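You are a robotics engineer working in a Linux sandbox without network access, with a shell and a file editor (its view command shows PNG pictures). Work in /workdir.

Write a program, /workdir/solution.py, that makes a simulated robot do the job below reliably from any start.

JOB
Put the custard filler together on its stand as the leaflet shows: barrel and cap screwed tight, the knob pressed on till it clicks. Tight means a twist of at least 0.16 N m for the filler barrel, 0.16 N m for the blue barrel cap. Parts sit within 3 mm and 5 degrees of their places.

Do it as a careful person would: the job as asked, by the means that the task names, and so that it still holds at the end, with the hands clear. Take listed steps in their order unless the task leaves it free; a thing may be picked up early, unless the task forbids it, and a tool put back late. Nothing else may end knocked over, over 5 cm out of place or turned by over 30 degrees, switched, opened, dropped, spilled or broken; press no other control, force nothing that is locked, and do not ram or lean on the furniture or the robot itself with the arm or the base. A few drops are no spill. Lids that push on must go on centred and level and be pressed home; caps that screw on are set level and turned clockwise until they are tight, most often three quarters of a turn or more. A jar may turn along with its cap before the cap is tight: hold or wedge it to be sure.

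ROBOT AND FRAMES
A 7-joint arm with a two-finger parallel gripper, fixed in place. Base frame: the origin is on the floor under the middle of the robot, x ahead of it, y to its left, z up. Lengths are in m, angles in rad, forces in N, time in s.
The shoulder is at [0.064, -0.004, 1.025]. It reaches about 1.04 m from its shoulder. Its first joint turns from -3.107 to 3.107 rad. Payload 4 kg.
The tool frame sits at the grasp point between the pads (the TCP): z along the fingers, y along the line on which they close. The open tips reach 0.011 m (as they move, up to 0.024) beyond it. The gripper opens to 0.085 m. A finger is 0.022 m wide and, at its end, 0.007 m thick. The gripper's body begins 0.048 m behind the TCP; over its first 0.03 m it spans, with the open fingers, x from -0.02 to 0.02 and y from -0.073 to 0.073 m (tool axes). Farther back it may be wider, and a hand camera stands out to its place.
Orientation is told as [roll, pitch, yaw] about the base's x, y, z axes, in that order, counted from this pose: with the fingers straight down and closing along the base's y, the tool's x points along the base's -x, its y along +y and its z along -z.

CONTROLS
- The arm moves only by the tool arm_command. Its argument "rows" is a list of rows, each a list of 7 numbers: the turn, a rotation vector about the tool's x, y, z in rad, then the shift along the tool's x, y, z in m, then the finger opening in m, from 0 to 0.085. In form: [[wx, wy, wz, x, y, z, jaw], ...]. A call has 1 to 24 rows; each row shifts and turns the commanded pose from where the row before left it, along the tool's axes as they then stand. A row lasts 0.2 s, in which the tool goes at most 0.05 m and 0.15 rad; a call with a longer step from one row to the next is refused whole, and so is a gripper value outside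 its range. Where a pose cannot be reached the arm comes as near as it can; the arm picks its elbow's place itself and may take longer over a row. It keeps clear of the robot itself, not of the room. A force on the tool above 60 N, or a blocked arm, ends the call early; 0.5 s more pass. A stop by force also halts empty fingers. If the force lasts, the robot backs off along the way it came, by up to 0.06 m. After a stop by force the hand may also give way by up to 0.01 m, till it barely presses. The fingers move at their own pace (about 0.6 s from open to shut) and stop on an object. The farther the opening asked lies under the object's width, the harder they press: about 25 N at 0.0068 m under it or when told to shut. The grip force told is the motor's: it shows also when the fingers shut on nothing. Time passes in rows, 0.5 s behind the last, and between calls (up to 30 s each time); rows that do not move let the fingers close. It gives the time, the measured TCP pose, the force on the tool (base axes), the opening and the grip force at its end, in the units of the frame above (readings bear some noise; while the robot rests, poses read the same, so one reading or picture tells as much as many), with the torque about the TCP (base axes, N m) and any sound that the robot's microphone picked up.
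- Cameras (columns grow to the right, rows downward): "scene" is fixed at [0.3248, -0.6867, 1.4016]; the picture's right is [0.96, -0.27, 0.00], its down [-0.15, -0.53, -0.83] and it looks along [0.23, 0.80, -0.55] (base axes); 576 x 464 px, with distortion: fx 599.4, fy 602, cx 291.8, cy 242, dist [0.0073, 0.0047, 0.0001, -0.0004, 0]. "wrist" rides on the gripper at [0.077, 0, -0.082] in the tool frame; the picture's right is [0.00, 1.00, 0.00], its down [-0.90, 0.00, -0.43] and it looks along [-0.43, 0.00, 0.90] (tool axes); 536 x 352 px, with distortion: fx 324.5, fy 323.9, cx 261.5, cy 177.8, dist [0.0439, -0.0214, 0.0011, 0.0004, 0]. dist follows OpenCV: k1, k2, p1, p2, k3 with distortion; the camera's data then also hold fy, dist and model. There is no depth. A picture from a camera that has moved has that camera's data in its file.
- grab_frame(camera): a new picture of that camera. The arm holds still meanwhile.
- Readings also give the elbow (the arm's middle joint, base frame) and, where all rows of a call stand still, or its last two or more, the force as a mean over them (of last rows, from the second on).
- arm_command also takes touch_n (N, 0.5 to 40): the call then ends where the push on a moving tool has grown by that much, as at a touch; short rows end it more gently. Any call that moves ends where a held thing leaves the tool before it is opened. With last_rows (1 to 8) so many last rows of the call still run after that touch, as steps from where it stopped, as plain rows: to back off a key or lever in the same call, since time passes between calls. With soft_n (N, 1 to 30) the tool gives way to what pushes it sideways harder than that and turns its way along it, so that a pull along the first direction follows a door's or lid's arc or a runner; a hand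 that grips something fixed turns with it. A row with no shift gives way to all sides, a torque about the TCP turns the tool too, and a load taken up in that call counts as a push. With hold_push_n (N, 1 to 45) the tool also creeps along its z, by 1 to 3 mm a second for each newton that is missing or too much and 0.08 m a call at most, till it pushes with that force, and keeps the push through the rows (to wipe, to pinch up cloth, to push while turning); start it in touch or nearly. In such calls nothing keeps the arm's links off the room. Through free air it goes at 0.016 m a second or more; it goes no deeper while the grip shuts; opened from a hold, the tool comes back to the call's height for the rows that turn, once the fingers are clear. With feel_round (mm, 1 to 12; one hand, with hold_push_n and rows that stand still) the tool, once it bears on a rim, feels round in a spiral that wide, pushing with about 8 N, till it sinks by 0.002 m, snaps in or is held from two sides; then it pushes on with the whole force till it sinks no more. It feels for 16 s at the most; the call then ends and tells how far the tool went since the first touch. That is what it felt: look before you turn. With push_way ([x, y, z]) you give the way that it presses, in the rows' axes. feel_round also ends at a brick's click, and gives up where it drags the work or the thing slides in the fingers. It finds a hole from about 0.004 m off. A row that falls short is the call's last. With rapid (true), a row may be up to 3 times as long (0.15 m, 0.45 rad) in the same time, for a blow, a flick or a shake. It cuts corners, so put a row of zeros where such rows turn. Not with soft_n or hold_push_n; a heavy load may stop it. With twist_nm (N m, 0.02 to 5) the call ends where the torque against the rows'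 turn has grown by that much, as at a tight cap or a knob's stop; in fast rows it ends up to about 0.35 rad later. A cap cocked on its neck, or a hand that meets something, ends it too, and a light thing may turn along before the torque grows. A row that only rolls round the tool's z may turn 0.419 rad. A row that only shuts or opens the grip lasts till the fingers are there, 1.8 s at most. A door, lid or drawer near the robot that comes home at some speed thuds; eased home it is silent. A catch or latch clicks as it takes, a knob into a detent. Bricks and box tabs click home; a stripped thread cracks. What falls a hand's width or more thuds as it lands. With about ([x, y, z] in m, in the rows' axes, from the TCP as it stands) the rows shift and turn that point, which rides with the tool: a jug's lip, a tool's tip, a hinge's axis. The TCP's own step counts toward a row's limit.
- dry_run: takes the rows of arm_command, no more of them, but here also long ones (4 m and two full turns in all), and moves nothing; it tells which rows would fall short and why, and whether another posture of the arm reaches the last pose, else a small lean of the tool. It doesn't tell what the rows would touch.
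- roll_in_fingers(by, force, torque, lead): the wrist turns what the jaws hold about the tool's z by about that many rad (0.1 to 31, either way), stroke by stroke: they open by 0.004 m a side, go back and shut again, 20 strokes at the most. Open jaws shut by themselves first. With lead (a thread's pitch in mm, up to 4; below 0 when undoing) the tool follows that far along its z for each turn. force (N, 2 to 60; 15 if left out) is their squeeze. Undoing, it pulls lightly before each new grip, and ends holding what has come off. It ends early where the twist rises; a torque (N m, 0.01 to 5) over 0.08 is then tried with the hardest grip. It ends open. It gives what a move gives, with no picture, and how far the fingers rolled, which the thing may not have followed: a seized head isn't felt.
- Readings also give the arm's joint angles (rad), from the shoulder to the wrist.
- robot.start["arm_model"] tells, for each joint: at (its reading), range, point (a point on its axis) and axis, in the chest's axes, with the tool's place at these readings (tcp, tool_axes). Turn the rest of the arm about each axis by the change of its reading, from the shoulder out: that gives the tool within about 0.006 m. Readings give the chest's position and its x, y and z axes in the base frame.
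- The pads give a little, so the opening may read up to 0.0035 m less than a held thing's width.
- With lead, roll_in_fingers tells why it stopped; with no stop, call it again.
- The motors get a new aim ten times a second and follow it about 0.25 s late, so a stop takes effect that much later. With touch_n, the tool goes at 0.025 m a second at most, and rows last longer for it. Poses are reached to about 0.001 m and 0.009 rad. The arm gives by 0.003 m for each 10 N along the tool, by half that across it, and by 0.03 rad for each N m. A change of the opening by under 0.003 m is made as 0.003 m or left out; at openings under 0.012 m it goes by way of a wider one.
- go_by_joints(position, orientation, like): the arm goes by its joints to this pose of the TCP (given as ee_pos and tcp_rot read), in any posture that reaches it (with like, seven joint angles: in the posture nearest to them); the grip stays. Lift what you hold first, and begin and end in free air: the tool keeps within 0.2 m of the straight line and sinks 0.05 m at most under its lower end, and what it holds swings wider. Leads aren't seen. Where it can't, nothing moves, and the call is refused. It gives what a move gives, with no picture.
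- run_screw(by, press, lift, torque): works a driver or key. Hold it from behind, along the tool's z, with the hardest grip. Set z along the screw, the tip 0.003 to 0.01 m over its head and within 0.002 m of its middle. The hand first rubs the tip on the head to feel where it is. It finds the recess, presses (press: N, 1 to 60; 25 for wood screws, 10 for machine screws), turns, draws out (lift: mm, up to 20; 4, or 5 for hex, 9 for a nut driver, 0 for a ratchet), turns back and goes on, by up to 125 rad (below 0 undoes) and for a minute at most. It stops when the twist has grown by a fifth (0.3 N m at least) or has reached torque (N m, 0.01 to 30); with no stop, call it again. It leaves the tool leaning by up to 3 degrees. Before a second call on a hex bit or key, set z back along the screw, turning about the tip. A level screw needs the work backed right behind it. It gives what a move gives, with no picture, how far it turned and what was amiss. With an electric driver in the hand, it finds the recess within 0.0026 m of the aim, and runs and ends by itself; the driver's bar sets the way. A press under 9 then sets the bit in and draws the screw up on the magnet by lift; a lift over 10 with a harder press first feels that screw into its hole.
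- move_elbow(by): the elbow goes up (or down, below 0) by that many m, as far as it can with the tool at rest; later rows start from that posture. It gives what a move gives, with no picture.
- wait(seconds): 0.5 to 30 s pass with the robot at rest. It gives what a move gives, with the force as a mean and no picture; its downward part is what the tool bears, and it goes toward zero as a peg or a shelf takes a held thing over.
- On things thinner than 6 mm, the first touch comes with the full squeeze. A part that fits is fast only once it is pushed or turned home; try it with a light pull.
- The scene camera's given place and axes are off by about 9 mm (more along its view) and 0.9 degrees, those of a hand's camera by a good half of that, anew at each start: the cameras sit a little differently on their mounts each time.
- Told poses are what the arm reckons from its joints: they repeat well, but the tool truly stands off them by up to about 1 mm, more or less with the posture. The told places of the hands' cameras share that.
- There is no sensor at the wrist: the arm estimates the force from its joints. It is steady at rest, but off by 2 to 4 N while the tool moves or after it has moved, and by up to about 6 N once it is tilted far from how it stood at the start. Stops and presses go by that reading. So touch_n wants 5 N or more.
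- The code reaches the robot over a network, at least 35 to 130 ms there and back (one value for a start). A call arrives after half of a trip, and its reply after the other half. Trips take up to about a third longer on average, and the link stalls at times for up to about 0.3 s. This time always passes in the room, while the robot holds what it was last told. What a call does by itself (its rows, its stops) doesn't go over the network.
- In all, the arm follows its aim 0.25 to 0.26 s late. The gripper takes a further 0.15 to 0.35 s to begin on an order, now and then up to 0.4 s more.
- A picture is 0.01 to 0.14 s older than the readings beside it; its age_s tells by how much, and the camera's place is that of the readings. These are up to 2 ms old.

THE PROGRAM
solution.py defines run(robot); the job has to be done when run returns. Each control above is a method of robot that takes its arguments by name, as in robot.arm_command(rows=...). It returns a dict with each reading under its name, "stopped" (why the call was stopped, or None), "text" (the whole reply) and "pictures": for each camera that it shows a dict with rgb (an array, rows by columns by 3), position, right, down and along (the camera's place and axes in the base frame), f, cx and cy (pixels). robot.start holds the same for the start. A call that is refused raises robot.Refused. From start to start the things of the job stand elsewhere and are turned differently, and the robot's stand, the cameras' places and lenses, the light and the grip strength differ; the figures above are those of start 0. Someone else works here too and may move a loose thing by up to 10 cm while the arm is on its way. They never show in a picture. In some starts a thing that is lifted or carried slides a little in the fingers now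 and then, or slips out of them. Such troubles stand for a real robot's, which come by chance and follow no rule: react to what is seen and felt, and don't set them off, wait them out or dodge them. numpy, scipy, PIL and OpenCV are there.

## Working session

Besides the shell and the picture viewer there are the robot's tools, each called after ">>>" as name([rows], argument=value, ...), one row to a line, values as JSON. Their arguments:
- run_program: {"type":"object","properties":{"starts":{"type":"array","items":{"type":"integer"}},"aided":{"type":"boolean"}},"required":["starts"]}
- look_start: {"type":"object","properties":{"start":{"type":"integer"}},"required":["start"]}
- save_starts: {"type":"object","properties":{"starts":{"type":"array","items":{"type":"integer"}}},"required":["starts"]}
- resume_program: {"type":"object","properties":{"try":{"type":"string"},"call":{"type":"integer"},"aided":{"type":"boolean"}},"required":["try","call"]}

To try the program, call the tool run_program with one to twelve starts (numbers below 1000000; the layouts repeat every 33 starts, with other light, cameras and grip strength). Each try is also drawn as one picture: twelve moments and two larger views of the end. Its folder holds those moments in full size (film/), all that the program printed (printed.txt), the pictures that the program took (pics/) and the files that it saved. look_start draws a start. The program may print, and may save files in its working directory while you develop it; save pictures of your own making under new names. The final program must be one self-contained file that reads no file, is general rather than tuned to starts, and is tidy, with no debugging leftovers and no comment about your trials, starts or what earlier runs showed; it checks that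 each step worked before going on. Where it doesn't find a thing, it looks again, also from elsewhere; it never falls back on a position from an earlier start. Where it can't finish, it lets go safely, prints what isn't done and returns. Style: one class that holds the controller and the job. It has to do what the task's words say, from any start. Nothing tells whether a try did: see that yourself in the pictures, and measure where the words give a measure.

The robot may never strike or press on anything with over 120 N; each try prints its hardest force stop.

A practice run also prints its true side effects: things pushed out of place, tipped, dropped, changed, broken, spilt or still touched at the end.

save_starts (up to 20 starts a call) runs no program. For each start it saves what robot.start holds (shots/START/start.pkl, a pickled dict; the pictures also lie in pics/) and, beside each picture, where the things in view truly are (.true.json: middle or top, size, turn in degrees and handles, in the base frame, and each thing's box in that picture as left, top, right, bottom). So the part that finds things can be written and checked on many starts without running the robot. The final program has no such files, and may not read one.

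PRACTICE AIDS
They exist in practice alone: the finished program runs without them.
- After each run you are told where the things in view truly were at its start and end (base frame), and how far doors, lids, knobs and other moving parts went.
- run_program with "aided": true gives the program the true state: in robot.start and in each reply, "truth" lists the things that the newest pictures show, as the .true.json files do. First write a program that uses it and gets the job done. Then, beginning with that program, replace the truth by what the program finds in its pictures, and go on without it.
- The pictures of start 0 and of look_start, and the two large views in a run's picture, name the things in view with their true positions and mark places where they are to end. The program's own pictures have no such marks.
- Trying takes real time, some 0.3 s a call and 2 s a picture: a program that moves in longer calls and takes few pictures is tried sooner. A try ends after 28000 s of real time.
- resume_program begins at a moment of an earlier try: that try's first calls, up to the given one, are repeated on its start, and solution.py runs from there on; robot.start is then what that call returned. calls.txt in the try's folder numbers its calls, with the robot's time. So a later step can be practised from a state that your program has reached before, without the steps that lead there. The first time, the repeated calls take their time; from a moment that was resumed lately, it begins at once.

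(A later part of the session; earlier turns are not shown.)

View /workdir/v/a.png

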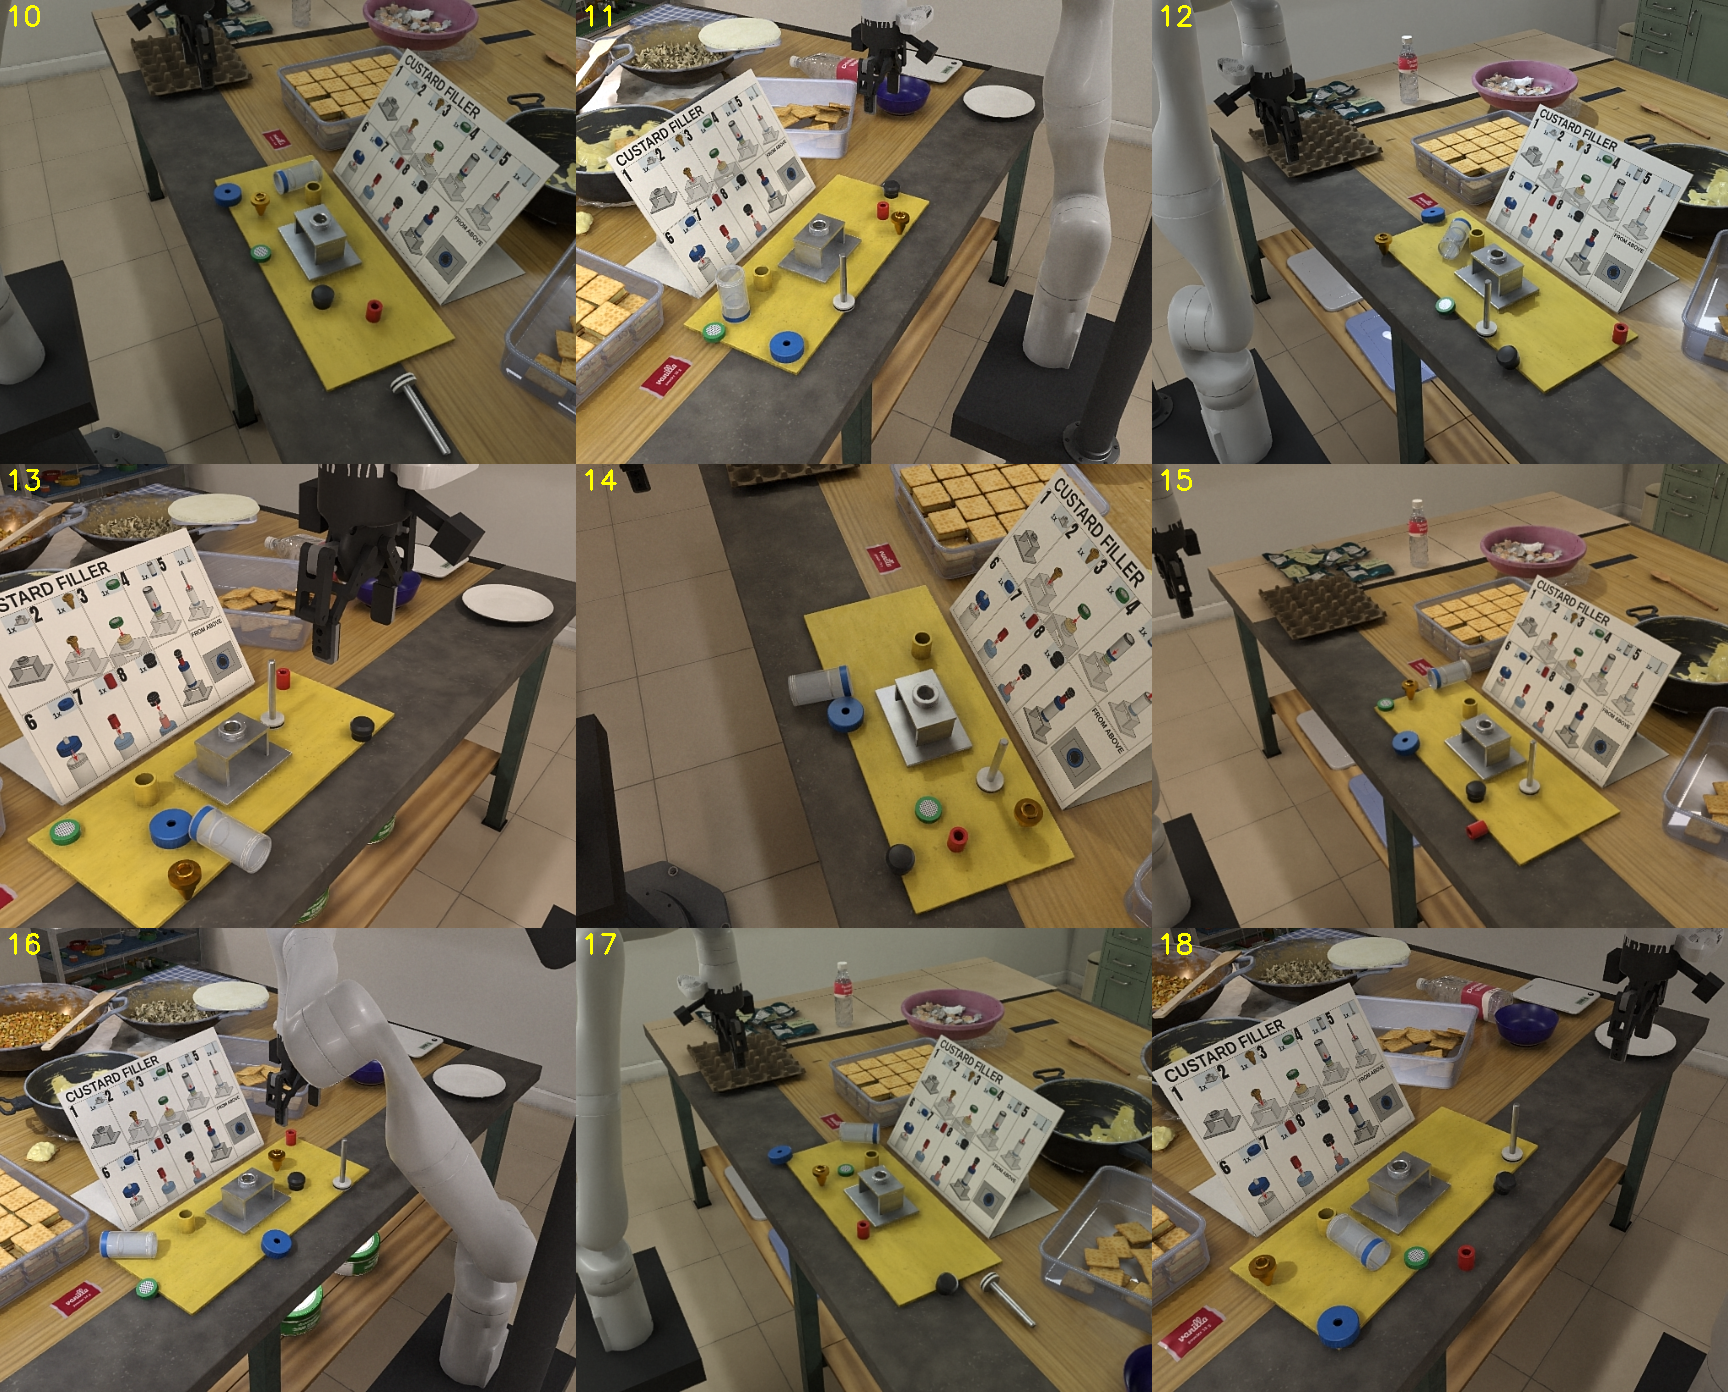

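View /workdir/v/b.png

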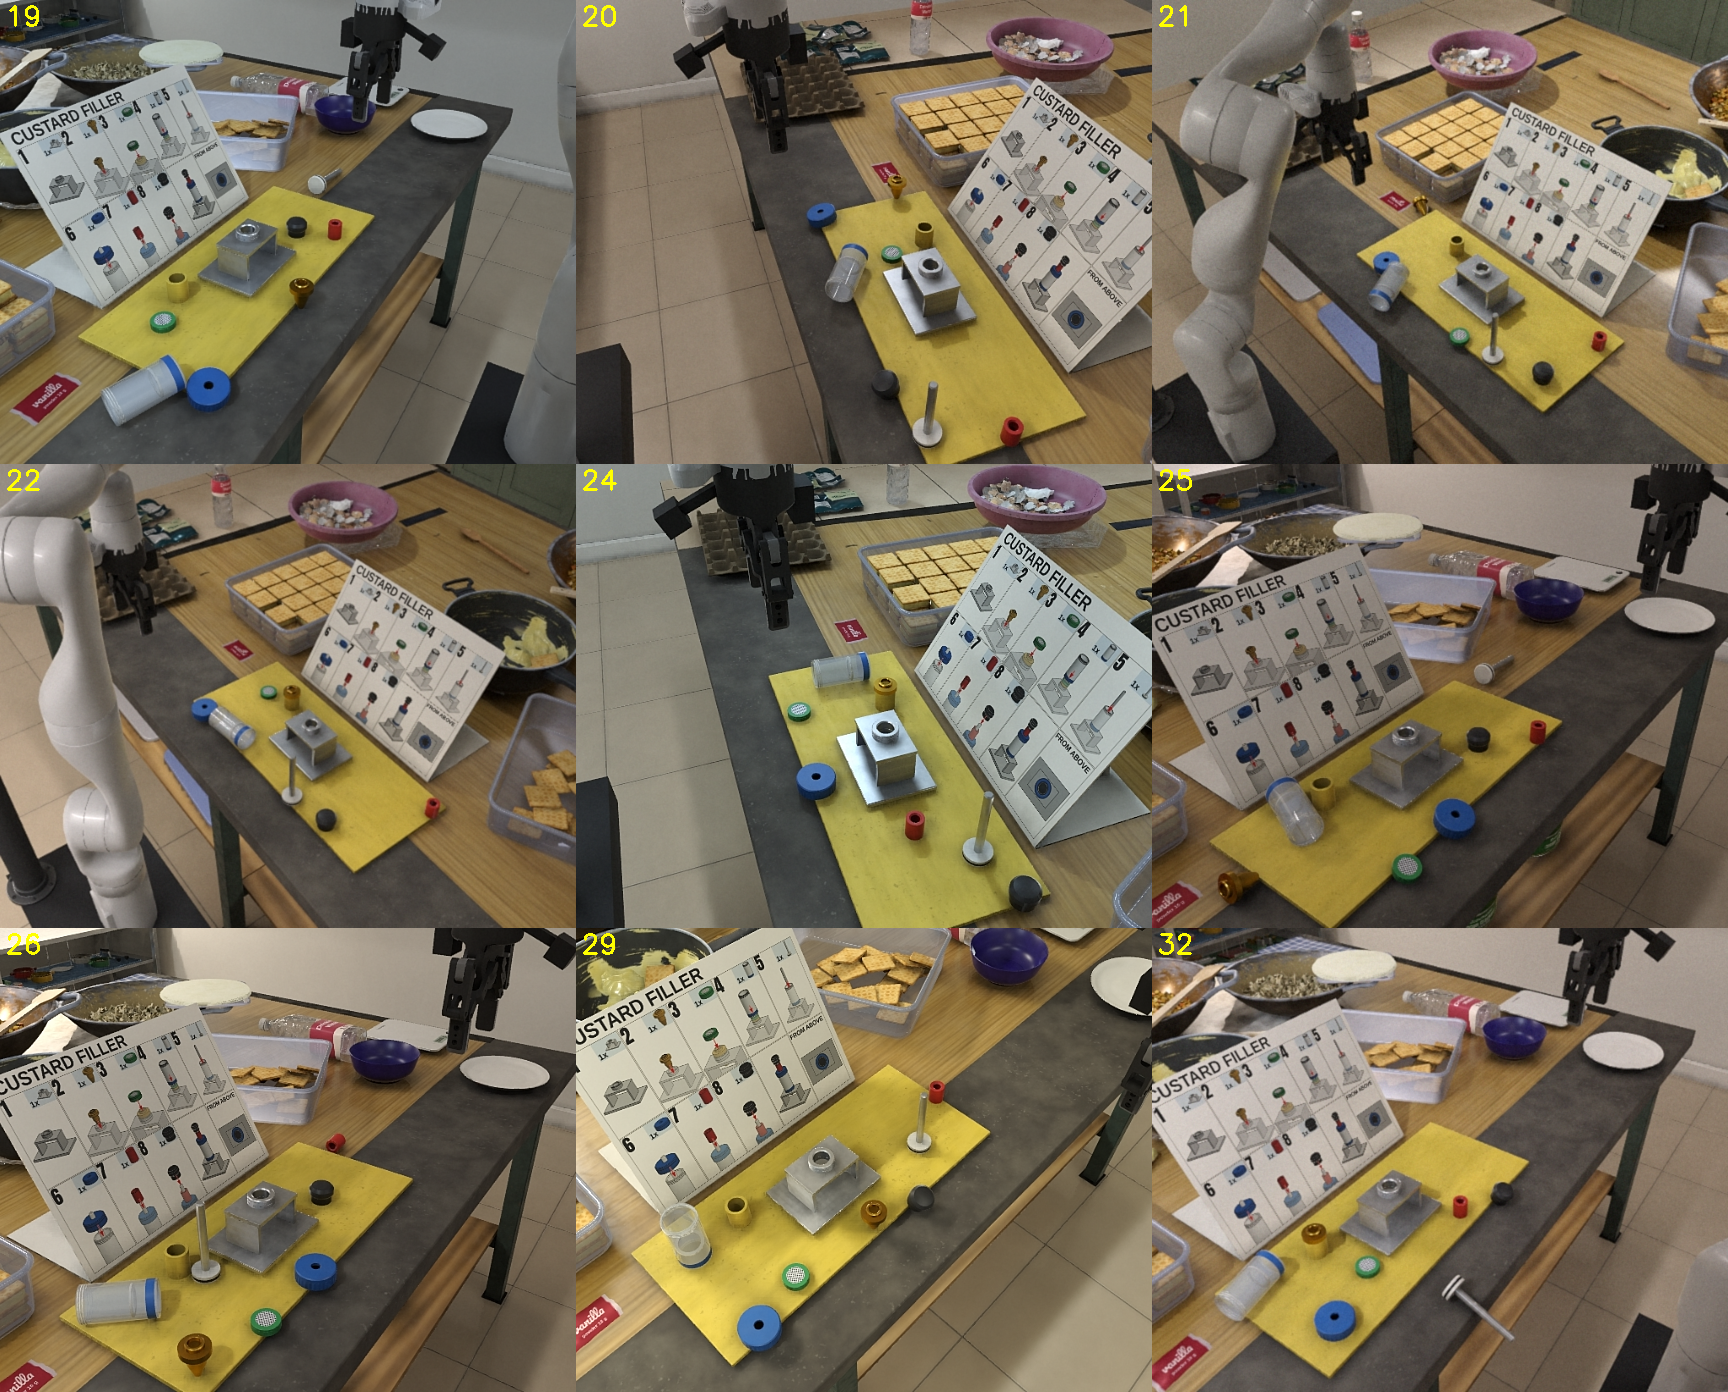

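```bash
cd /workdir; cat > solution.py <<'EOF'
import numpy as np, cv2, os, pickle, time
from scipy.spatial.transform import Rotation as Rot
R0=np.diag([-1.,1,-1])
def Rt(rpy): return Rot.from_euler('xyz',rpy).as_matrix()@R0
class C:
    def __init__(s,robot):
        s.r=robot; s.last=robot.start; s.jaw=0.085; s.shots=[]
    @property
    def p(s): return np.array(s.last['ee_pos'])
    @property
    def R(s): return Rt(s.last['tcp_rot'])
    def move(s,p,R,step=0.04,**kw):
        p0,Ra=s.p,s.R
        rv=Rot.from_matrix(Ra.T@R).as_rotvec()
        n=int(max(1,np.ceil(np.linalg.norm(p-p0)/step),np.ceil(np.linalg.norm(rv)/0.14)))
        rows=[]
        for i in range(n):
            Ri=Ra@Rot.from_rotvec(rv*i/n).as_matrix()
            rows.append([*(rv/n),*(Ri.T@(p-p0)/n),s.jaw])
        for i in range(0,n,24):
            s.last=s.r.arm_command(rows=[[float(v) for v in r] for r in rows[i:i+24]],**kw)
        print('move err',np.round((s.p-p)*1000,1),np.round(Rot.from_matrix(s.R@R.T).as_rotvec(),4),s.last['stopped'],list(s.last.get('pictures',{})))
    def snap(s,cam='wrist'):
        r=s.r.grab_frame(camera=cam)
        s.shots.append(dict(pic=r['pictures'][cam],p=s.p,R=s.R,truth=r.get('truth')))
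        return r
def run(robot):
    print(os.getcwd(),os.listdir('.'),os.path.exists('/workdir/shots'))
    c=C(robot)
    T={t['name']:t for t in robot.start['truth']}
    c.move(np.array([0.6,0.0,1.1]),Rt([0,0,0]))
    print(c.last['text']); print(c.last.keys())
    r=c.snap(); print(r['text']); print(r.keys())
    c.move(np.array([0.68,0.08,1.05]),Rt([0,-0.3,0])); c.snap()
    c.move(np.array([0.68,-0.05,1.05]),Rt([0,-0.3,0])); c.snap()
    for n,t in T.items():
        q=np.array(t['centre']); q[2]=t['foot_top_z'][1]+0.035
        q[0]-=0.0
        c.move(np.array([c.p[0],c.p[1],1.0]),Rt([0,0,0]))
        c.move(np.array([q[0],q[1],1.0]),Rt([0,0,0]))
        c.move(q,Rt([0,0,0])); c.snap()
    c.move(np.array([c.p[0],c.p[1],1.0]),Rt([0,0,0]))
    c.move(np.array([0.7,-0.01,1.0]),Rt([0,0,0]))
    c.move(np.array([0.7,-0.01,0.92]),Rt([0,0,0])); c.snap()
    pickle.dump(c.shots,open('shots.pkl','wb'))
EOF
```

```text
(no output)
```

>>> run_program(starts=[14], aided=true)

```text
start 14: the program ran to its end; ended at 47 s after 38 calls; force stops 0; side effects: none; picture: runs/003_start14/film.png
truly, at the start (base frame, m): brass nozzle middle [0.752, -0.231, 0.833], turned 16.0 degrees; green strainer middle [0.63, -0.169, 0.813], turned -90.0 degrees; piston rod middle [0.735, -0.155, 0.869], turned -90.0 degrees; red stop collar middle [0.649, -0.228, 0.824], turned -90.0 degrees; filler barrel middle [0.542, 0.082, 0.831], turned -104.0 degrees; blue barrel cap middle [0.566, 0.025, 0.817], turned 6.0 degrees; black push knob middle [0.563, -0.229, 0.823], turned 12.0 degrees
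truly, at the end (base frame, m): brass nozzle middle [0.752, -0.231, 0.833], turned 16.0 degrees; green strainer middle [0.63, -0.169, 0.813], turned -90.0 degrees; piston rod middle [0.735, -0.155, 0.869], turned -90.0 degrees; red stop collar middle [0.649, -0.228, 0.824], turned -90.0 degrees; filler barrel middle [0.542, 0.076, 0.83], turned -100.0 degrees; blue barrel cap middle [0.565, 0.02, 0.817], turned 5.0 degrees; black push knob middle [0.563, -0.229, 0.823], turned 12.0 degrees; filler stand middle [0.68, -0.02, 0.847], turned -90.0 degrees; yellow prep board middle [0.68, -0.02, 0.823], turned -90.0 degrees; filler leaflet middle [0.915, -0.02, 0.933], turned -90.0 degrees; cracker sandwich middle [0.937, 0.302, 0.858], turned 90.0 degrees; cracker sandwich middle [0.937, 0.298, 0.836], turned -91.0 degrees; cracker sandwich middle [1.002, 0.302, 0.858], turned 1.0 degrees
/workdir/runs/003_start14 ['.link', 'solution.py', 'printed.txt', 'pics'] True
move err [-0.7  1.4  0.6] [0. 0. 0.] None []
time_s: 3.3
ee_pos: [0.5993, 0.0014, 1.1006]
tcp_rot: [0.0, 0.0, 0.0]
force: [-0.5, 0.6, 1.4]
torque: [-0.12, -0.1, 0.02]
opening: 0.0852
grip_force: 0.1
joint angles: [-0.112, 0.585, -0.25, 0.895, 0.138, 1.676, 3.058]
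elbow: [0.289, -0.0312, 1.3769]
joints allow a turn about the tool's z of: [6.283, 0.0]
chest position: [0.0, 0.0, 1.0247]
chest axes: [[1.0, 0.0, 0.0], [0.0, 1.0, 0.0], [0.0, 0.0, 1.0]]
dict_keys(['stopped', 'text', 'time_s', 'ee_pos', 'tcp_rot', 'force', 'torque', 'opening', 'grip_force', 'joint angles', 'elbow', "joints allow a turn about the tool's z of", 'chest position', 'chest axes', 'truth', 'pictures'])
taken
dict_keys(['stopped', 'text', 'taken', 'truth', 'pictures'])
move err [ 1.2 -1.6  0.9] [ 0.0019 -0.     -0.0034] None []
move err [-0.2  1.9 -0.2] [ 0.     0.    -0.002] None []
move err [ 0.4  0.3 -0.2] [-0.003 -0.002  0.005] None []
move err [-43.1 104.9  -0.8] [ 0.    -0.003  0.003] None []
move err [-41.6  99.3  99.8] [-0.002 -0.007 -0.002] None []
move err [-1.1  0.2 -4.2] [-0.002 -0.007 -0.002] None []
move err [ 0.1 -1.1 -0.2] [-0.003 -0.005 -0.003] None []
move err [-0.6  2.   0.1] [0.002 0.002 0.004] None []
move err [ 0.1 -0.5  0.2] [0.003 0.002 0.005] None []
move err [-43.5  -5.    0. ] [-0.002  0.    -0.004] None []
move err [-39.1  -5.1  29.7] [-0.003  0.    -0.012] None []
move err [-1.5 -0.6 -2.8] [ 0.005 -0.002 -0.013] None []
move err [-1.1  0.  -0.4] [ 0.002 -0.007  0.   ] None []
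move err [ 0.9 -1.1  0.4] [-0.004  0.004  0.002] None []
move err [-1.1  1.7 -1.1] [ 0.002 -0.002  0.002] None []
move err [ 0.4 -0.5  0.5] [-0.007  0.002  0.   ] None []
move err [ 0.4 -0.5 -0.5] [ 0.003  0.005 -0.   ] None []
move err [-0.5  0.2  1.5] [ 0.002 -0.005  0.   ] None []
move err [ 0.1  0.5 -1. ] [-0.     0.002  0.002] None []
move err [ 1.8 -1.3  2.2] [ 0.003 -0.005 -0.003] None []
move err [-1.2  1.3 -2.8] [-0.002  0.002  0.002] None []
move err [0.3 0.5 0.9] [-0.002  0.002  0.002] None []
move err [-0.6  0.2  0.1] [-0.003  0.002  0.002] None []
move err [ 0.1 -2.  -0.6] [ 0.005 -0.005 -0.007] None []
move err [-0.4 -0.3  0.3] [0.004 0.    0.002] None []
move err [ 0.1  0.6 -0.6] [-0.     0.002  0.002] None []
```

```bash
cd /workdir; ls runs runs/003_start14 runs/003_start14/*/; head -c 2500 runs/003_start14/calls.txt; python3 -c "
import cv2,numpy as np,pickle
S=pickle.load(open('runs/003_start14/shots.pkl','rb'))
print(len(S)); print([t['name'] for t in S[0]['truth']]); 
for t in S[0]['truth']: print(t)
a=[cv2.resize(np.ascontiguousarray(S[i]['pic']['rgb'][::-1,::-1,::-1]),None,fx=2.2,fy=2.2,interpolation=cv2.INTER_CUBIC) for i in (1,2)]
cv2.imwrite('v/a.png',np.vstack(a))
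a=[S[i]['pic']['rgb'][:,:,::-1] for i in (0,3,4,5,6,7,8,9,10)]
cv2.imwrite('v/b.png',np.vstack([np.hstack(a[i*3:i*3+3]) for i in range(3)]))
"
```

```text
runs:
003_start14

runs/003_start14:
calls.txt
film
film.png
pics
printed.txt
shots.pkl
solution.py

runs/003_start14/film/:
00_0s.png
01_5s.png
02_5s.png
03_13s.png
04_19s.png
05_24s.png
06_24s.png
07_30s.png
08_36s.png
09_42s.png
10_42s.png
11_47s.png

runs/003_start14/pics/:
000_scene.json
000_scene.png
000_wrist.json
000_wrist.png
002_wrist.json
002_wrist.png
005_wrist.json
005_wrist.png
007_wrist.json
007_wrist.png
012_wrist.json
012_wrist.png
016_wrist.json
016_wrist.png
021_wrist.json
021_wrist.png
026_wrist.json
026_wrist.png
031_wrist.json
031_wrist.png
035_wrist.json
035_wrist.png
040_wrist.json
040_wrist.png
045_wrist.json
045_wrist.png
1 3.3 s arm_command
2 3.4 s grab_frame
3 5.5 s arm_command
4 5.5 s grab_frame
5 7.7 s arm_command
6 7.7 s grab_frame
7 9.0 s arm_command
8 13.1 s arm_command
9 13.9 s arm_command
10 13.9 s grab_frame
11 14.7 s arm_command
12 16.0 s arm_command
13 17.3 s arm_command
14 17.4 s grab_frame
15 18.9 s arm_command
16 20.2 s arm_command
17 21.0 s arm_command
18 21.0 s grab_frame
19 21.8 s arm_command
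20 23.1 s arm_command
21 24.5 s arm_command
22 24.5 s grab_frame
23 26.3 s arm_command
24 28.7 s arm_command
25 29.8 s arm_command
26 29.9 s grab_frame
27 31.2 s arm_command
28 32.4 s arm_command
29 33.7 s arm_command
30 33.8 s grab_frame
31 35.9 s arm_command
32 38.6 s arm_command
33 40.0 s arm_command
34 40.0 s grab_frame
35 42.1 s arm_command
36 44.8 s arm_command
37 46.7 s arm_command
38 46.8 s grab_frame
11
['brass nozzle', 'green strainer', 'piston rod', 'red stop collar', 'filler barrel', 'blue barrel cap', 'black push knob', 'filler stand', 'yellow prep board', 'filler leaflet']
{'name': 'brass nozzle', 'centre': [0.752, -0.231, 0.833], 'size': [0.039, 0.039, 0.05], 'yaw': 16.0, 'tilt': 0, 'foot_top_z': [0.808, 0.858]}
{'name': 'green strainer', 'centre': [0.63, -0.169, 0.813], 'size': [0.039, 0.039, 0.011], 'yaw': -90.0, 'tilt': 0, 'foot_top_z': [0.808, 0.819]}
{'name': 'piston rod', 'centre': [0.735, -0.155, 0.869], 'size': [0.04, 0.04, 0.122], 'yaw': -90.0, 'tilt': 0, 'foot_top_z': [0.808, 0.93]}
{'name': 'red stop collar', 'centre': [0.649, -0.228, 0.824], 'size': [0.026, 0.026, 0.032], 'yaw': -90.0, 'tilt': 0, 'foot_top_z': [0.808, 0.84]}
{'name': 'filler barrel', 'centre': [0.542, 0.082, 0.831], 'size': [0.05, 0.05, 0.098], 'yaw': -104.0, 'tilt': 97, 'foot_top_z': [0.792, 0.87]}
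{'name': 'blue barrel cap', 'centre': [0.566, 0.025, 0.817], 'size': [0.058, 0.058, 0.019], 'yaw': 6.0, 'tilt': 0, 'foot_top_z': [0.808, 0.827]}
{'name': 'black push knob', 'centre': [0.563, -0.229, 0.823], 'size': [0.04, 0.04, 0.031], 'yaw': 12.0, 'tilt': 0, 'foot_top_z': [0.808, 0.839]}
{'name': 'filler stand', 'centre': [0.68, -0.02, 0.847], 'size': [0.15, 0.11, 0.078], 'yaw': -90.0, 'tilt': 0, 'foot_top_z': [0.808, 0.886]}
{'name': 'yellow prep board', 'centre': [0.68, -0.02, 0.823], 'size': [0.56, 0.24, 0.047], 'yaw': -90.0, 'tilt': 0, 'foot_top_z': [0.8, 0.847]}
{'name': 'filler leaflet', 'centre': [0.915, -0.02, 0.933], 'size': [0.42, 0.193, 0.265], 'yaw': -90.0, 'tilt': 0, 'foot_top_z': [0.8, 1.065]}
```

View /workdir/v/a.png

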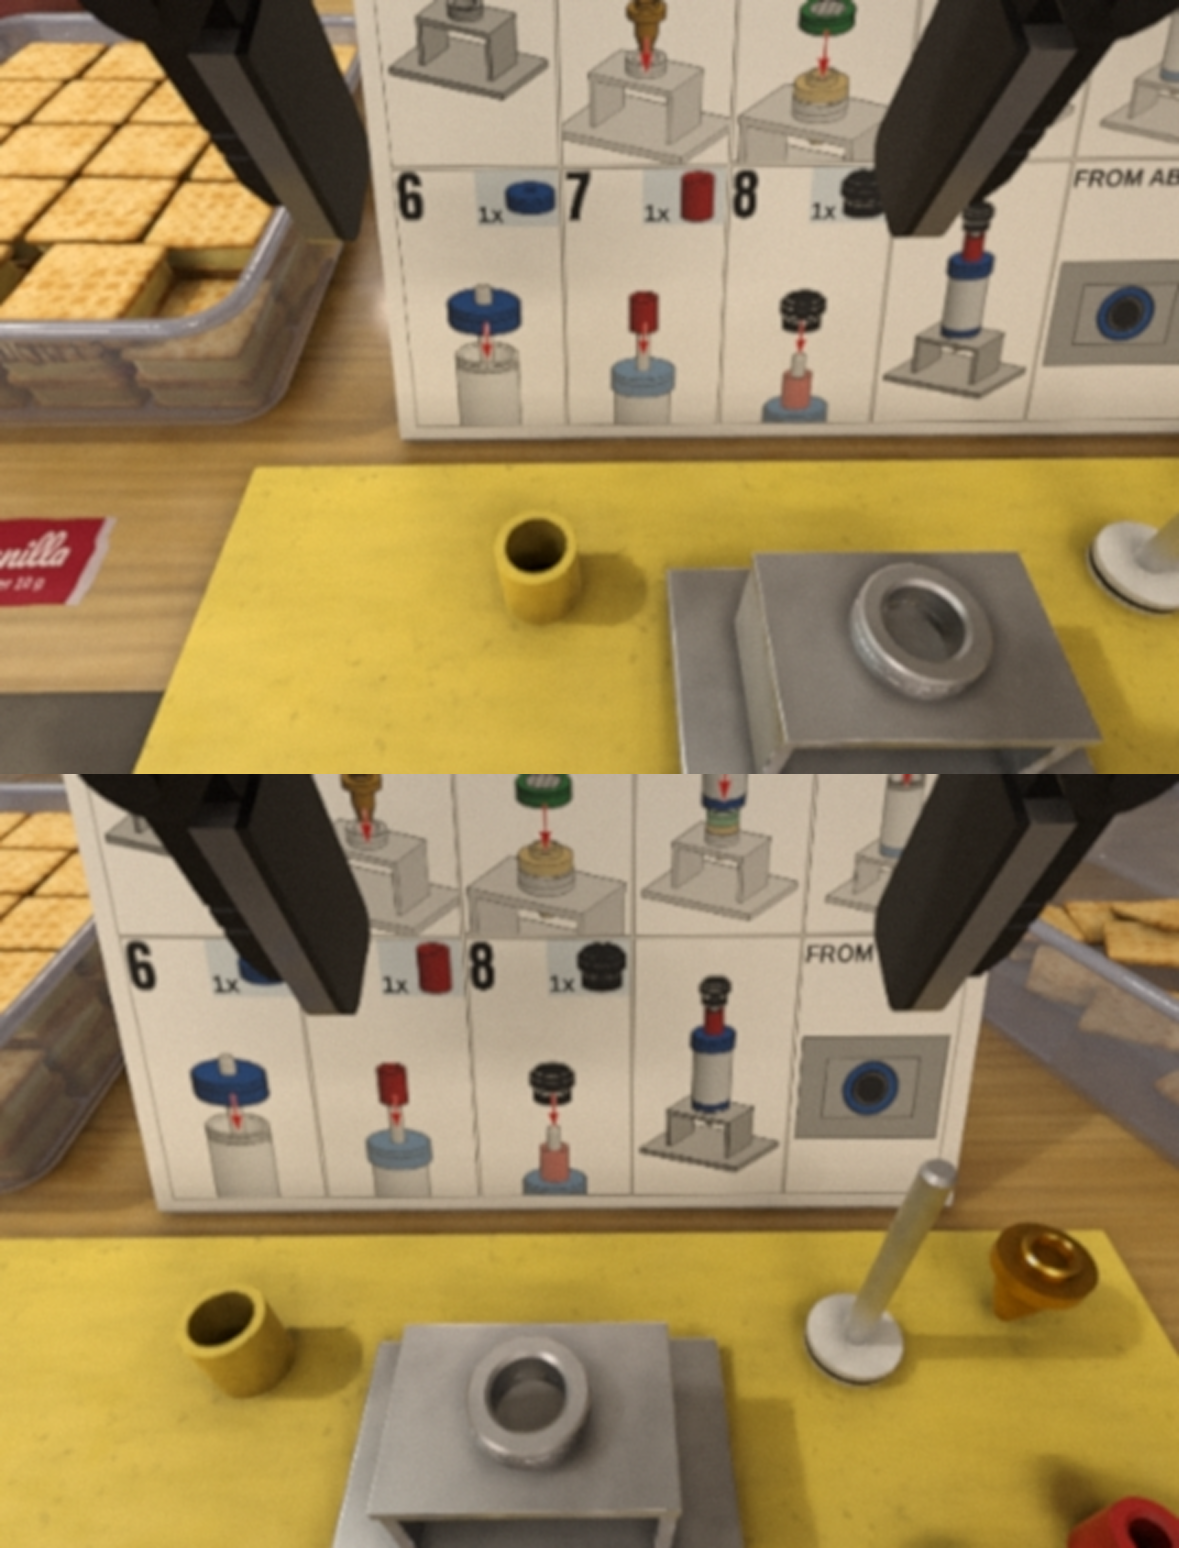

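View /workdir/v/b.png

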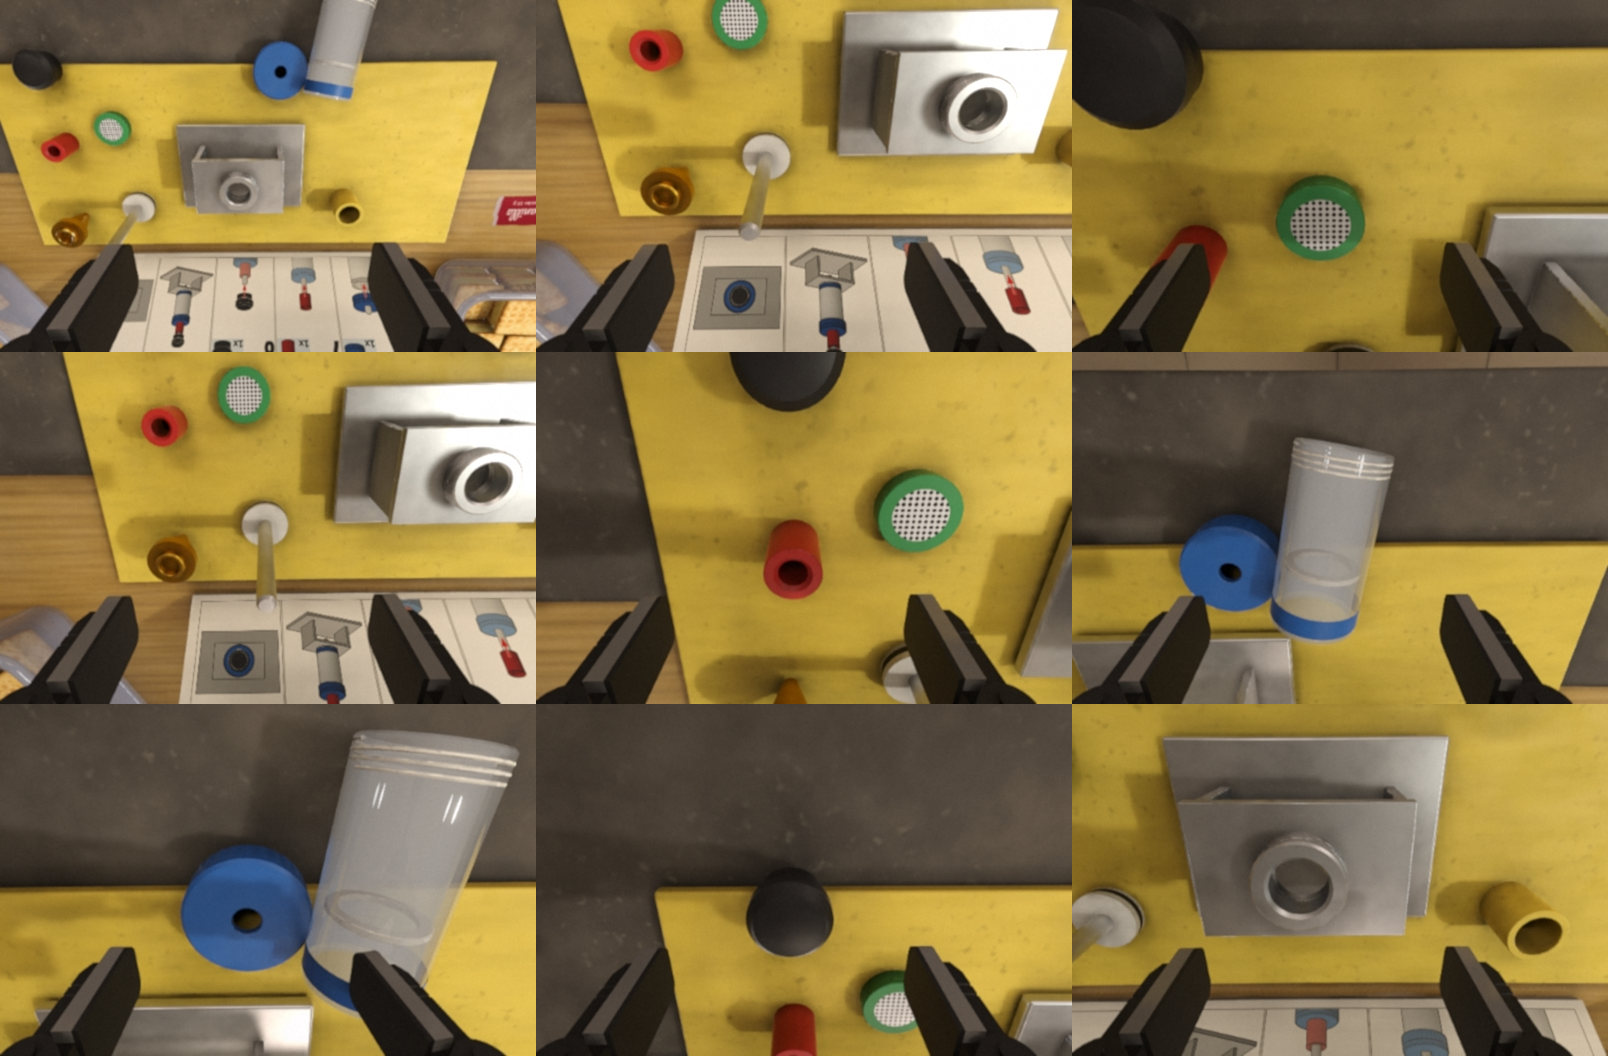

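```bash
cd /workdir; cat > dev0.py <<'EOF'
import numpy as np, cv2, os, pickle, time
from scipy.spatial.transform import Rotation as Rot
np.set_printoptions(precision=4,suppress=True,linewidth=160)
R0=np.diag([-1.,1,-1])
def Rt(rpy): return Rot.from_euler('xyz',rpy).as_matrix()@R0
def Rz(a): return Rot.from_rotvec([0,0,a]).as_matrix()
def rv(v): return Rot.from_rotvec(v).as_matrix()
def down(psi): return Rz(psi)@np.diag([1.,-1,-1])   # tool x at heading psi
def swing_twist(R,p):
    z=R[:,2]; ax=np.cross([0,0,-1],z); s=np.linalg.norm(ax)
    sw=ax/s*np.arctan2(s,-z[2]) if s>1e-9 else np.zeros(3)
    x=(rv(-sw)@R)[:,0]; az=np.arctan2(p[1],p[0]-0.06)
    return sw,az+(np.arctan2(x[1],x[0])-az+np.pi)%(2*np.pi)-np.pi
class C:
    def __init__(s,robot):
        s.r=robot; s.last=robot.start; s.jaw=0.085; s.shots=[]
        s.cp,s.cR=s.p,s.R
    @property
    def p(s): return np.array(s.last['ee_pos'])
    @property
    def R(s): return Rt(s.last['tcp_rot'])
    def move(s,p,R=None,step=0.04,rstep=0.13,quiet=False,**kw):
        p=np.array(p,float)
        p0,Ra=s.cp,s.cR
        if R is None: R=Ra
        s0,t0=swing_twist(Ra,p0); s1,t1=swing_twist(R,p)
        n=int(max(1,np.ceil(np.linalg.norm(p-p0)/step),np.ceil((np.linalg.norm(s1-s0)+abs(t1-t0))/rstep)))
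        rows=[];Rp=Ra
        for i in range(1,n+1):
            u=i/n
            Ri=rv(s0+(s1-s0)*u)@down(t0+(t1-t0)*u)
            rows.append([*Rot.from_matrix(Rp.T@Ri).as_rotvec(),*(Rp.T@(p-p0)/n),s.jaw]); Rp=Ri
        for i in range(0,n,24):
            s.last=s.r.arm_command(rows=[[float(v) for v in r] for r in rows[i:i+24]],**kw)
            if s.last['stopped']: break
        s.cp,s.cR=p,R
        if not quiet: s.tell('move')
        if s.last['stopped']: s.cp,s.cR=s.p,s.R
    def tell(s,w):
        print(w,'p',s.p,'err',np.round((s.p-s.cp)*1000,1),np.round(Rot.from_matrix(s.R@s.cR.T).as_rotvec(),4),'F',s.last['force'],s.last['torque'],'o',s.last['opening'],s.last['grip_force'],s.last['stopped'],s.last.get('sound',''))
    def grip(s,w):
        s.jaw=w; s.last=s.r.arm_command(rows=[[0,0,0,0,0,0,w]]); s.tell('grip')
    def wait(s,t=0.5):
        s.last=s.r.wait(seconds=t); s.tell('wait')
    def snap(s,cam='wrist',tag=''):
        r=s.r.grab_frame(camera=cam)
        s.shots.append(dict(pic=r['pictures'][cam],p=s.p,R=s.R,q=s.last['joint angles'],opening=s.last['opening'],truth=r.get('truth'),tag=tag,cam=cam))
        return r
    def save(s): pickle.dump(dict(start=s.r.start,shots=s.shots),open('shots.pkl','wb'))
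    def lookat(s,t,dist,psi,tilt=0.0):
        R=down(psi)@rv([0,tilt,0])
        cam=np.array([0.077,0,-0.082]); al=np.array([-0.43,0,0.903])
        return np.array(t)-R@(cam+al*dist),R
EOF
cat > solution.py <<'EOF'
import sys; sys.path.insert(0,'/workdir')
from dev0 import *
def run(robot):
    c=C(robot)
    print(robot.start['text'])
    p,R=c.lookat([0.62,0,0.81],0.42,1.57,0.2); c.move(p,R); c.wait(); c.wait(); c.snap()
    T={t['name']:t for t in c.shots[-1]['truth']}
    S=np.array(T['filler stand']['centre']); print(S,T['filler stand']['yaw'])
    for psi,d,tilt,dy in [(2.5,0.33,0.1,0),(1.3,0.3,0.3,0.05),(0.0,0.33,0.2,0.1),(0.0,0.33,0.2,-0.1),(-1.3,0.3,0.3,-0.05),(-2.5,0.33,0.1,0),(-2.0,0.16,0.1,0),(-0.7,0.16,0.1,0),(0.7,0.16,0.1,0),(2.0,0.16,0.1,0)]:
        p,R=c.lookat([S[0],S[1]+dy,0.886],d,psi,tilt); c.move(p,R); c.wait(); c.snap()
    c.move([S[0],S[1],0.97],down(1.57)); c.wait()
    for i in range(5): c.move(c.cp+[0.0003,0,0])
    for i in range(3): c.move(c.cp+[0,0,-0.0003])
    for i in range(3): c.move(c.cp,c.cR@rv([0,0.003,0]))
    c.move([S[0],S[1]-0.2,1.0],down(0.0)); c.wait()
    for w in (0.085,0.06,0.04,0.02,0.0):
        c.grip(w); c.snap(); c.snap('scene')
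    print(c.last['text'])
    r=robot.dry_run(rows=[[0,0,0,0,0,0.05,0.05],[0,0,0,0.5,0,0,0.05]]); print(r)
    r=robot.dry_run(rows=[[0,0,0,0,0,0.05,0.05]]); print(r)
    c.save()
EOF
```

```text
(no output)
```

>>> run_program(starts=[24], aided=true)

```text
start 24: the program ran to its end; ended at 66 s after 67 calls; force stops 0; side effects: none; picture: runs/004_start24/film.png
truly, at the start (base frame, m): brass nozzle middle [0.63, 0.16, 0.836], turned -90.0 degrees; green strainer middle [0.486, 0.187, 0.813], turned 148.0 degrees; piston rod middle [0.638, -0.167, 0.869], turned 45.0 degrees; red stop collar middle [0.573, -0.105, 0.824], turned -103.0 degrees; filler barrel middle [0.58, 0.25, 0.833], turned -168.0 degrees; blue barrel cap middle [0.47, 0.024, 0.817], turned 137.0 degrees; black push knob middle [0.661, -0.246, 0.823], turned -97.0 degrees; filler stand middle [0.58, 0.03, 0.847], turned -90.0 degrees; yellow prep board middle [0.58, 0.03, 0.823], turned -90.0 degrees
truly, at the end (base frame, m): brass nozzle middle [0.63, 0.16, 0.836], turned -90.0 degrees; green strainer middle [0.486, 0.187, 0.813], turned 148.0 degrees; piston rod middle [0.638, -0.167, 0.869], turned 45.0 degrees; red stop collar middle [0.573, -0.105, 0.824], turned -103.0 degrees; filler barrel middle [0.58, 0.25, 0.833], turned -168.0 degrees; blue barrel cap middle [0.47, 0.024, 0.817], turned 137.0 degrees; black push knob middle [0.661, -0.246, 0.823], turned -97.0 degrees; filler leaflet middle [0.815, 0.03, 0.933], turned -90.0 degrees; filler stand middle [0.58, 0.03, 0.847], turned -90.0 degrees; yellow prep board middle [0.58, 0.03, 0.823], turned -90.0 degrees; cracker sandwich middle [0.772, 0.348, 0.836], turned -180.0 degrees; cracker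 sandwich middle [0.837, 0.352, 0.858], turned 90.0 degrees; cracker sandwich middle [0.772, 0.348, 0.815], turned 179.0 degrees; cracker sandwich middle [0.837, 0.348, 0.836], turned -91.0 degrees; cracker sandwich middle [0.776, 0.399, 0.858], turned 89.0 degrees; cracker sandwich middle [0.772, 0.414, 0.836], turned -179.0 degrees
t': 0, 'foot_top_z': [0.825, 0.847]}], 'pictures': {}}
{'stopped': None, 'text': 'every row is in reach', 'every row is in reach': '', 'truth': [{'name': 'brass nozzle', 'centre': [0.63, 0.16, 0.836], 'size': [0.039, 0.039, 0.05], 'yaw': -90.0, 'tilt': 0, 'foot_top_z': [0.811, 0.861]}, {'name': 'green strainer', 'centre': [0.486, 0.187, 0.813], 'size': [0.039, 0.039, 0.011], 'yaw': 148.0, 'tilt': 0, 'foot_top_z': [0.808, 0.819]}, {'name': 'piston rod', 'centre': [0.638, -0.167, 0.869], 'size': [0.04, 0.04, 0.122], 'yaw': 45.0, 'tilt': 0, 'foot_top_z': [0.808, 0.93]}, {'name': 'red stop collar', 'centre': [0.573, -0.105, 0.824], 'size': [0.026, 0.026, 0.032], 'yaw': -103.0, 'tilt': 0, 'foot_top_z': [0.808, 0.84]}, {'name': 'filler barrel', 'centre': [0.58, 0.25, 0.833], 'size': [0.05, 0.05, 0.098], 'yaw': -168.0, 'tilt': 90, 'foot_top_z': [0.808, 0.858]}, {'name': 'blue barrel cap', 'centre': [0.47, 0.024, 0.817], 'size': [0.058, 0.058, 0.019], 'yaw': 137.0, 'tilt': 0, 'foot_top_z': [0.808, 0.827]}, {'name': 'black push knob', 'centre': [0.661, -0.246, 0.823], 'size': [0.04, 0.04, 0.031], 'yaw': -97.0, 'tilt': 0, 'foot_top_z': [0.808, 0.839]}, {'name': 'filler leaflet', 'centre': [0.815, 0.03, 0.933], 'size': [0.42, 0.193, 0.265], 'yaw': -90.0, 'tilt': 0, 'foot_top_z': [0.8, 1.065]}, {'name': 'filler stand', 'centre': [0.58, 0.03, 0.847], 'size': [0.15, 0.11, 0.078], 'yaw': -90.0, 'tilt': 0, 'foot_top_z': [0.808, 0.886]}, {'name': 'yellow prep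 board', 'centre': [0.58, 0.03, 0.823], 'size': [0.56, 0.24, 0.047], 'yaw': -90.0, 'tilt': 0, 'foot_top_z': [0.8, 0.847]}, {'name': 'cracker sandwich', 'centre': [0.772, 0.348, 0.836], 'size': [0.061, 0.061, 0.022], 'yaw': -180.0, 'tilt': 0, 'foot_top_z': [0.825, 0.847]}, {'name': 'cracker sandwich', 'centre': [0.837, 0.352, 0.858], 'size': [0.061, 0.061, 0.022], 'yaw': 90.0, 'tilt': 0, 'foot_top_z': [0.847, 0.868]}, {'name': 'cracker sandwich', 'centre': [0.772, 0.348, 0.815], 'size': [0.061, 0.061, 0.022], 'yaw': 179.0, 'tilt': 0, 'foot_top_z': [0.804, 0.825]}, {'name': 'cracker sandwich', 'centre': [0.837, 0.348, 0.836], 'size': [0.061, 0.061, 0.022], 'yaw': -91.0, 'tilt': 0, 'foot_top_z': [0.825, 0.847]}, {'name': 'cracker sandwich', 'centre': [0.776, 0.399, 0.858], 'size': [0.061, 0.061, 0.022], 'yaw': 89.0, 'tilt': 0, 'foot_top_z': [0.847, 0.868]}, {'name': 'cracker sandwich', 'centre': [0.772, 0.414, 0.836], 'size': [0.061, 0.061, 0.022], 'yaw': -179.0, 'tilt': 0, 'foot_top_z': [0.825, 0.847]}], 'pictures': {}}
```

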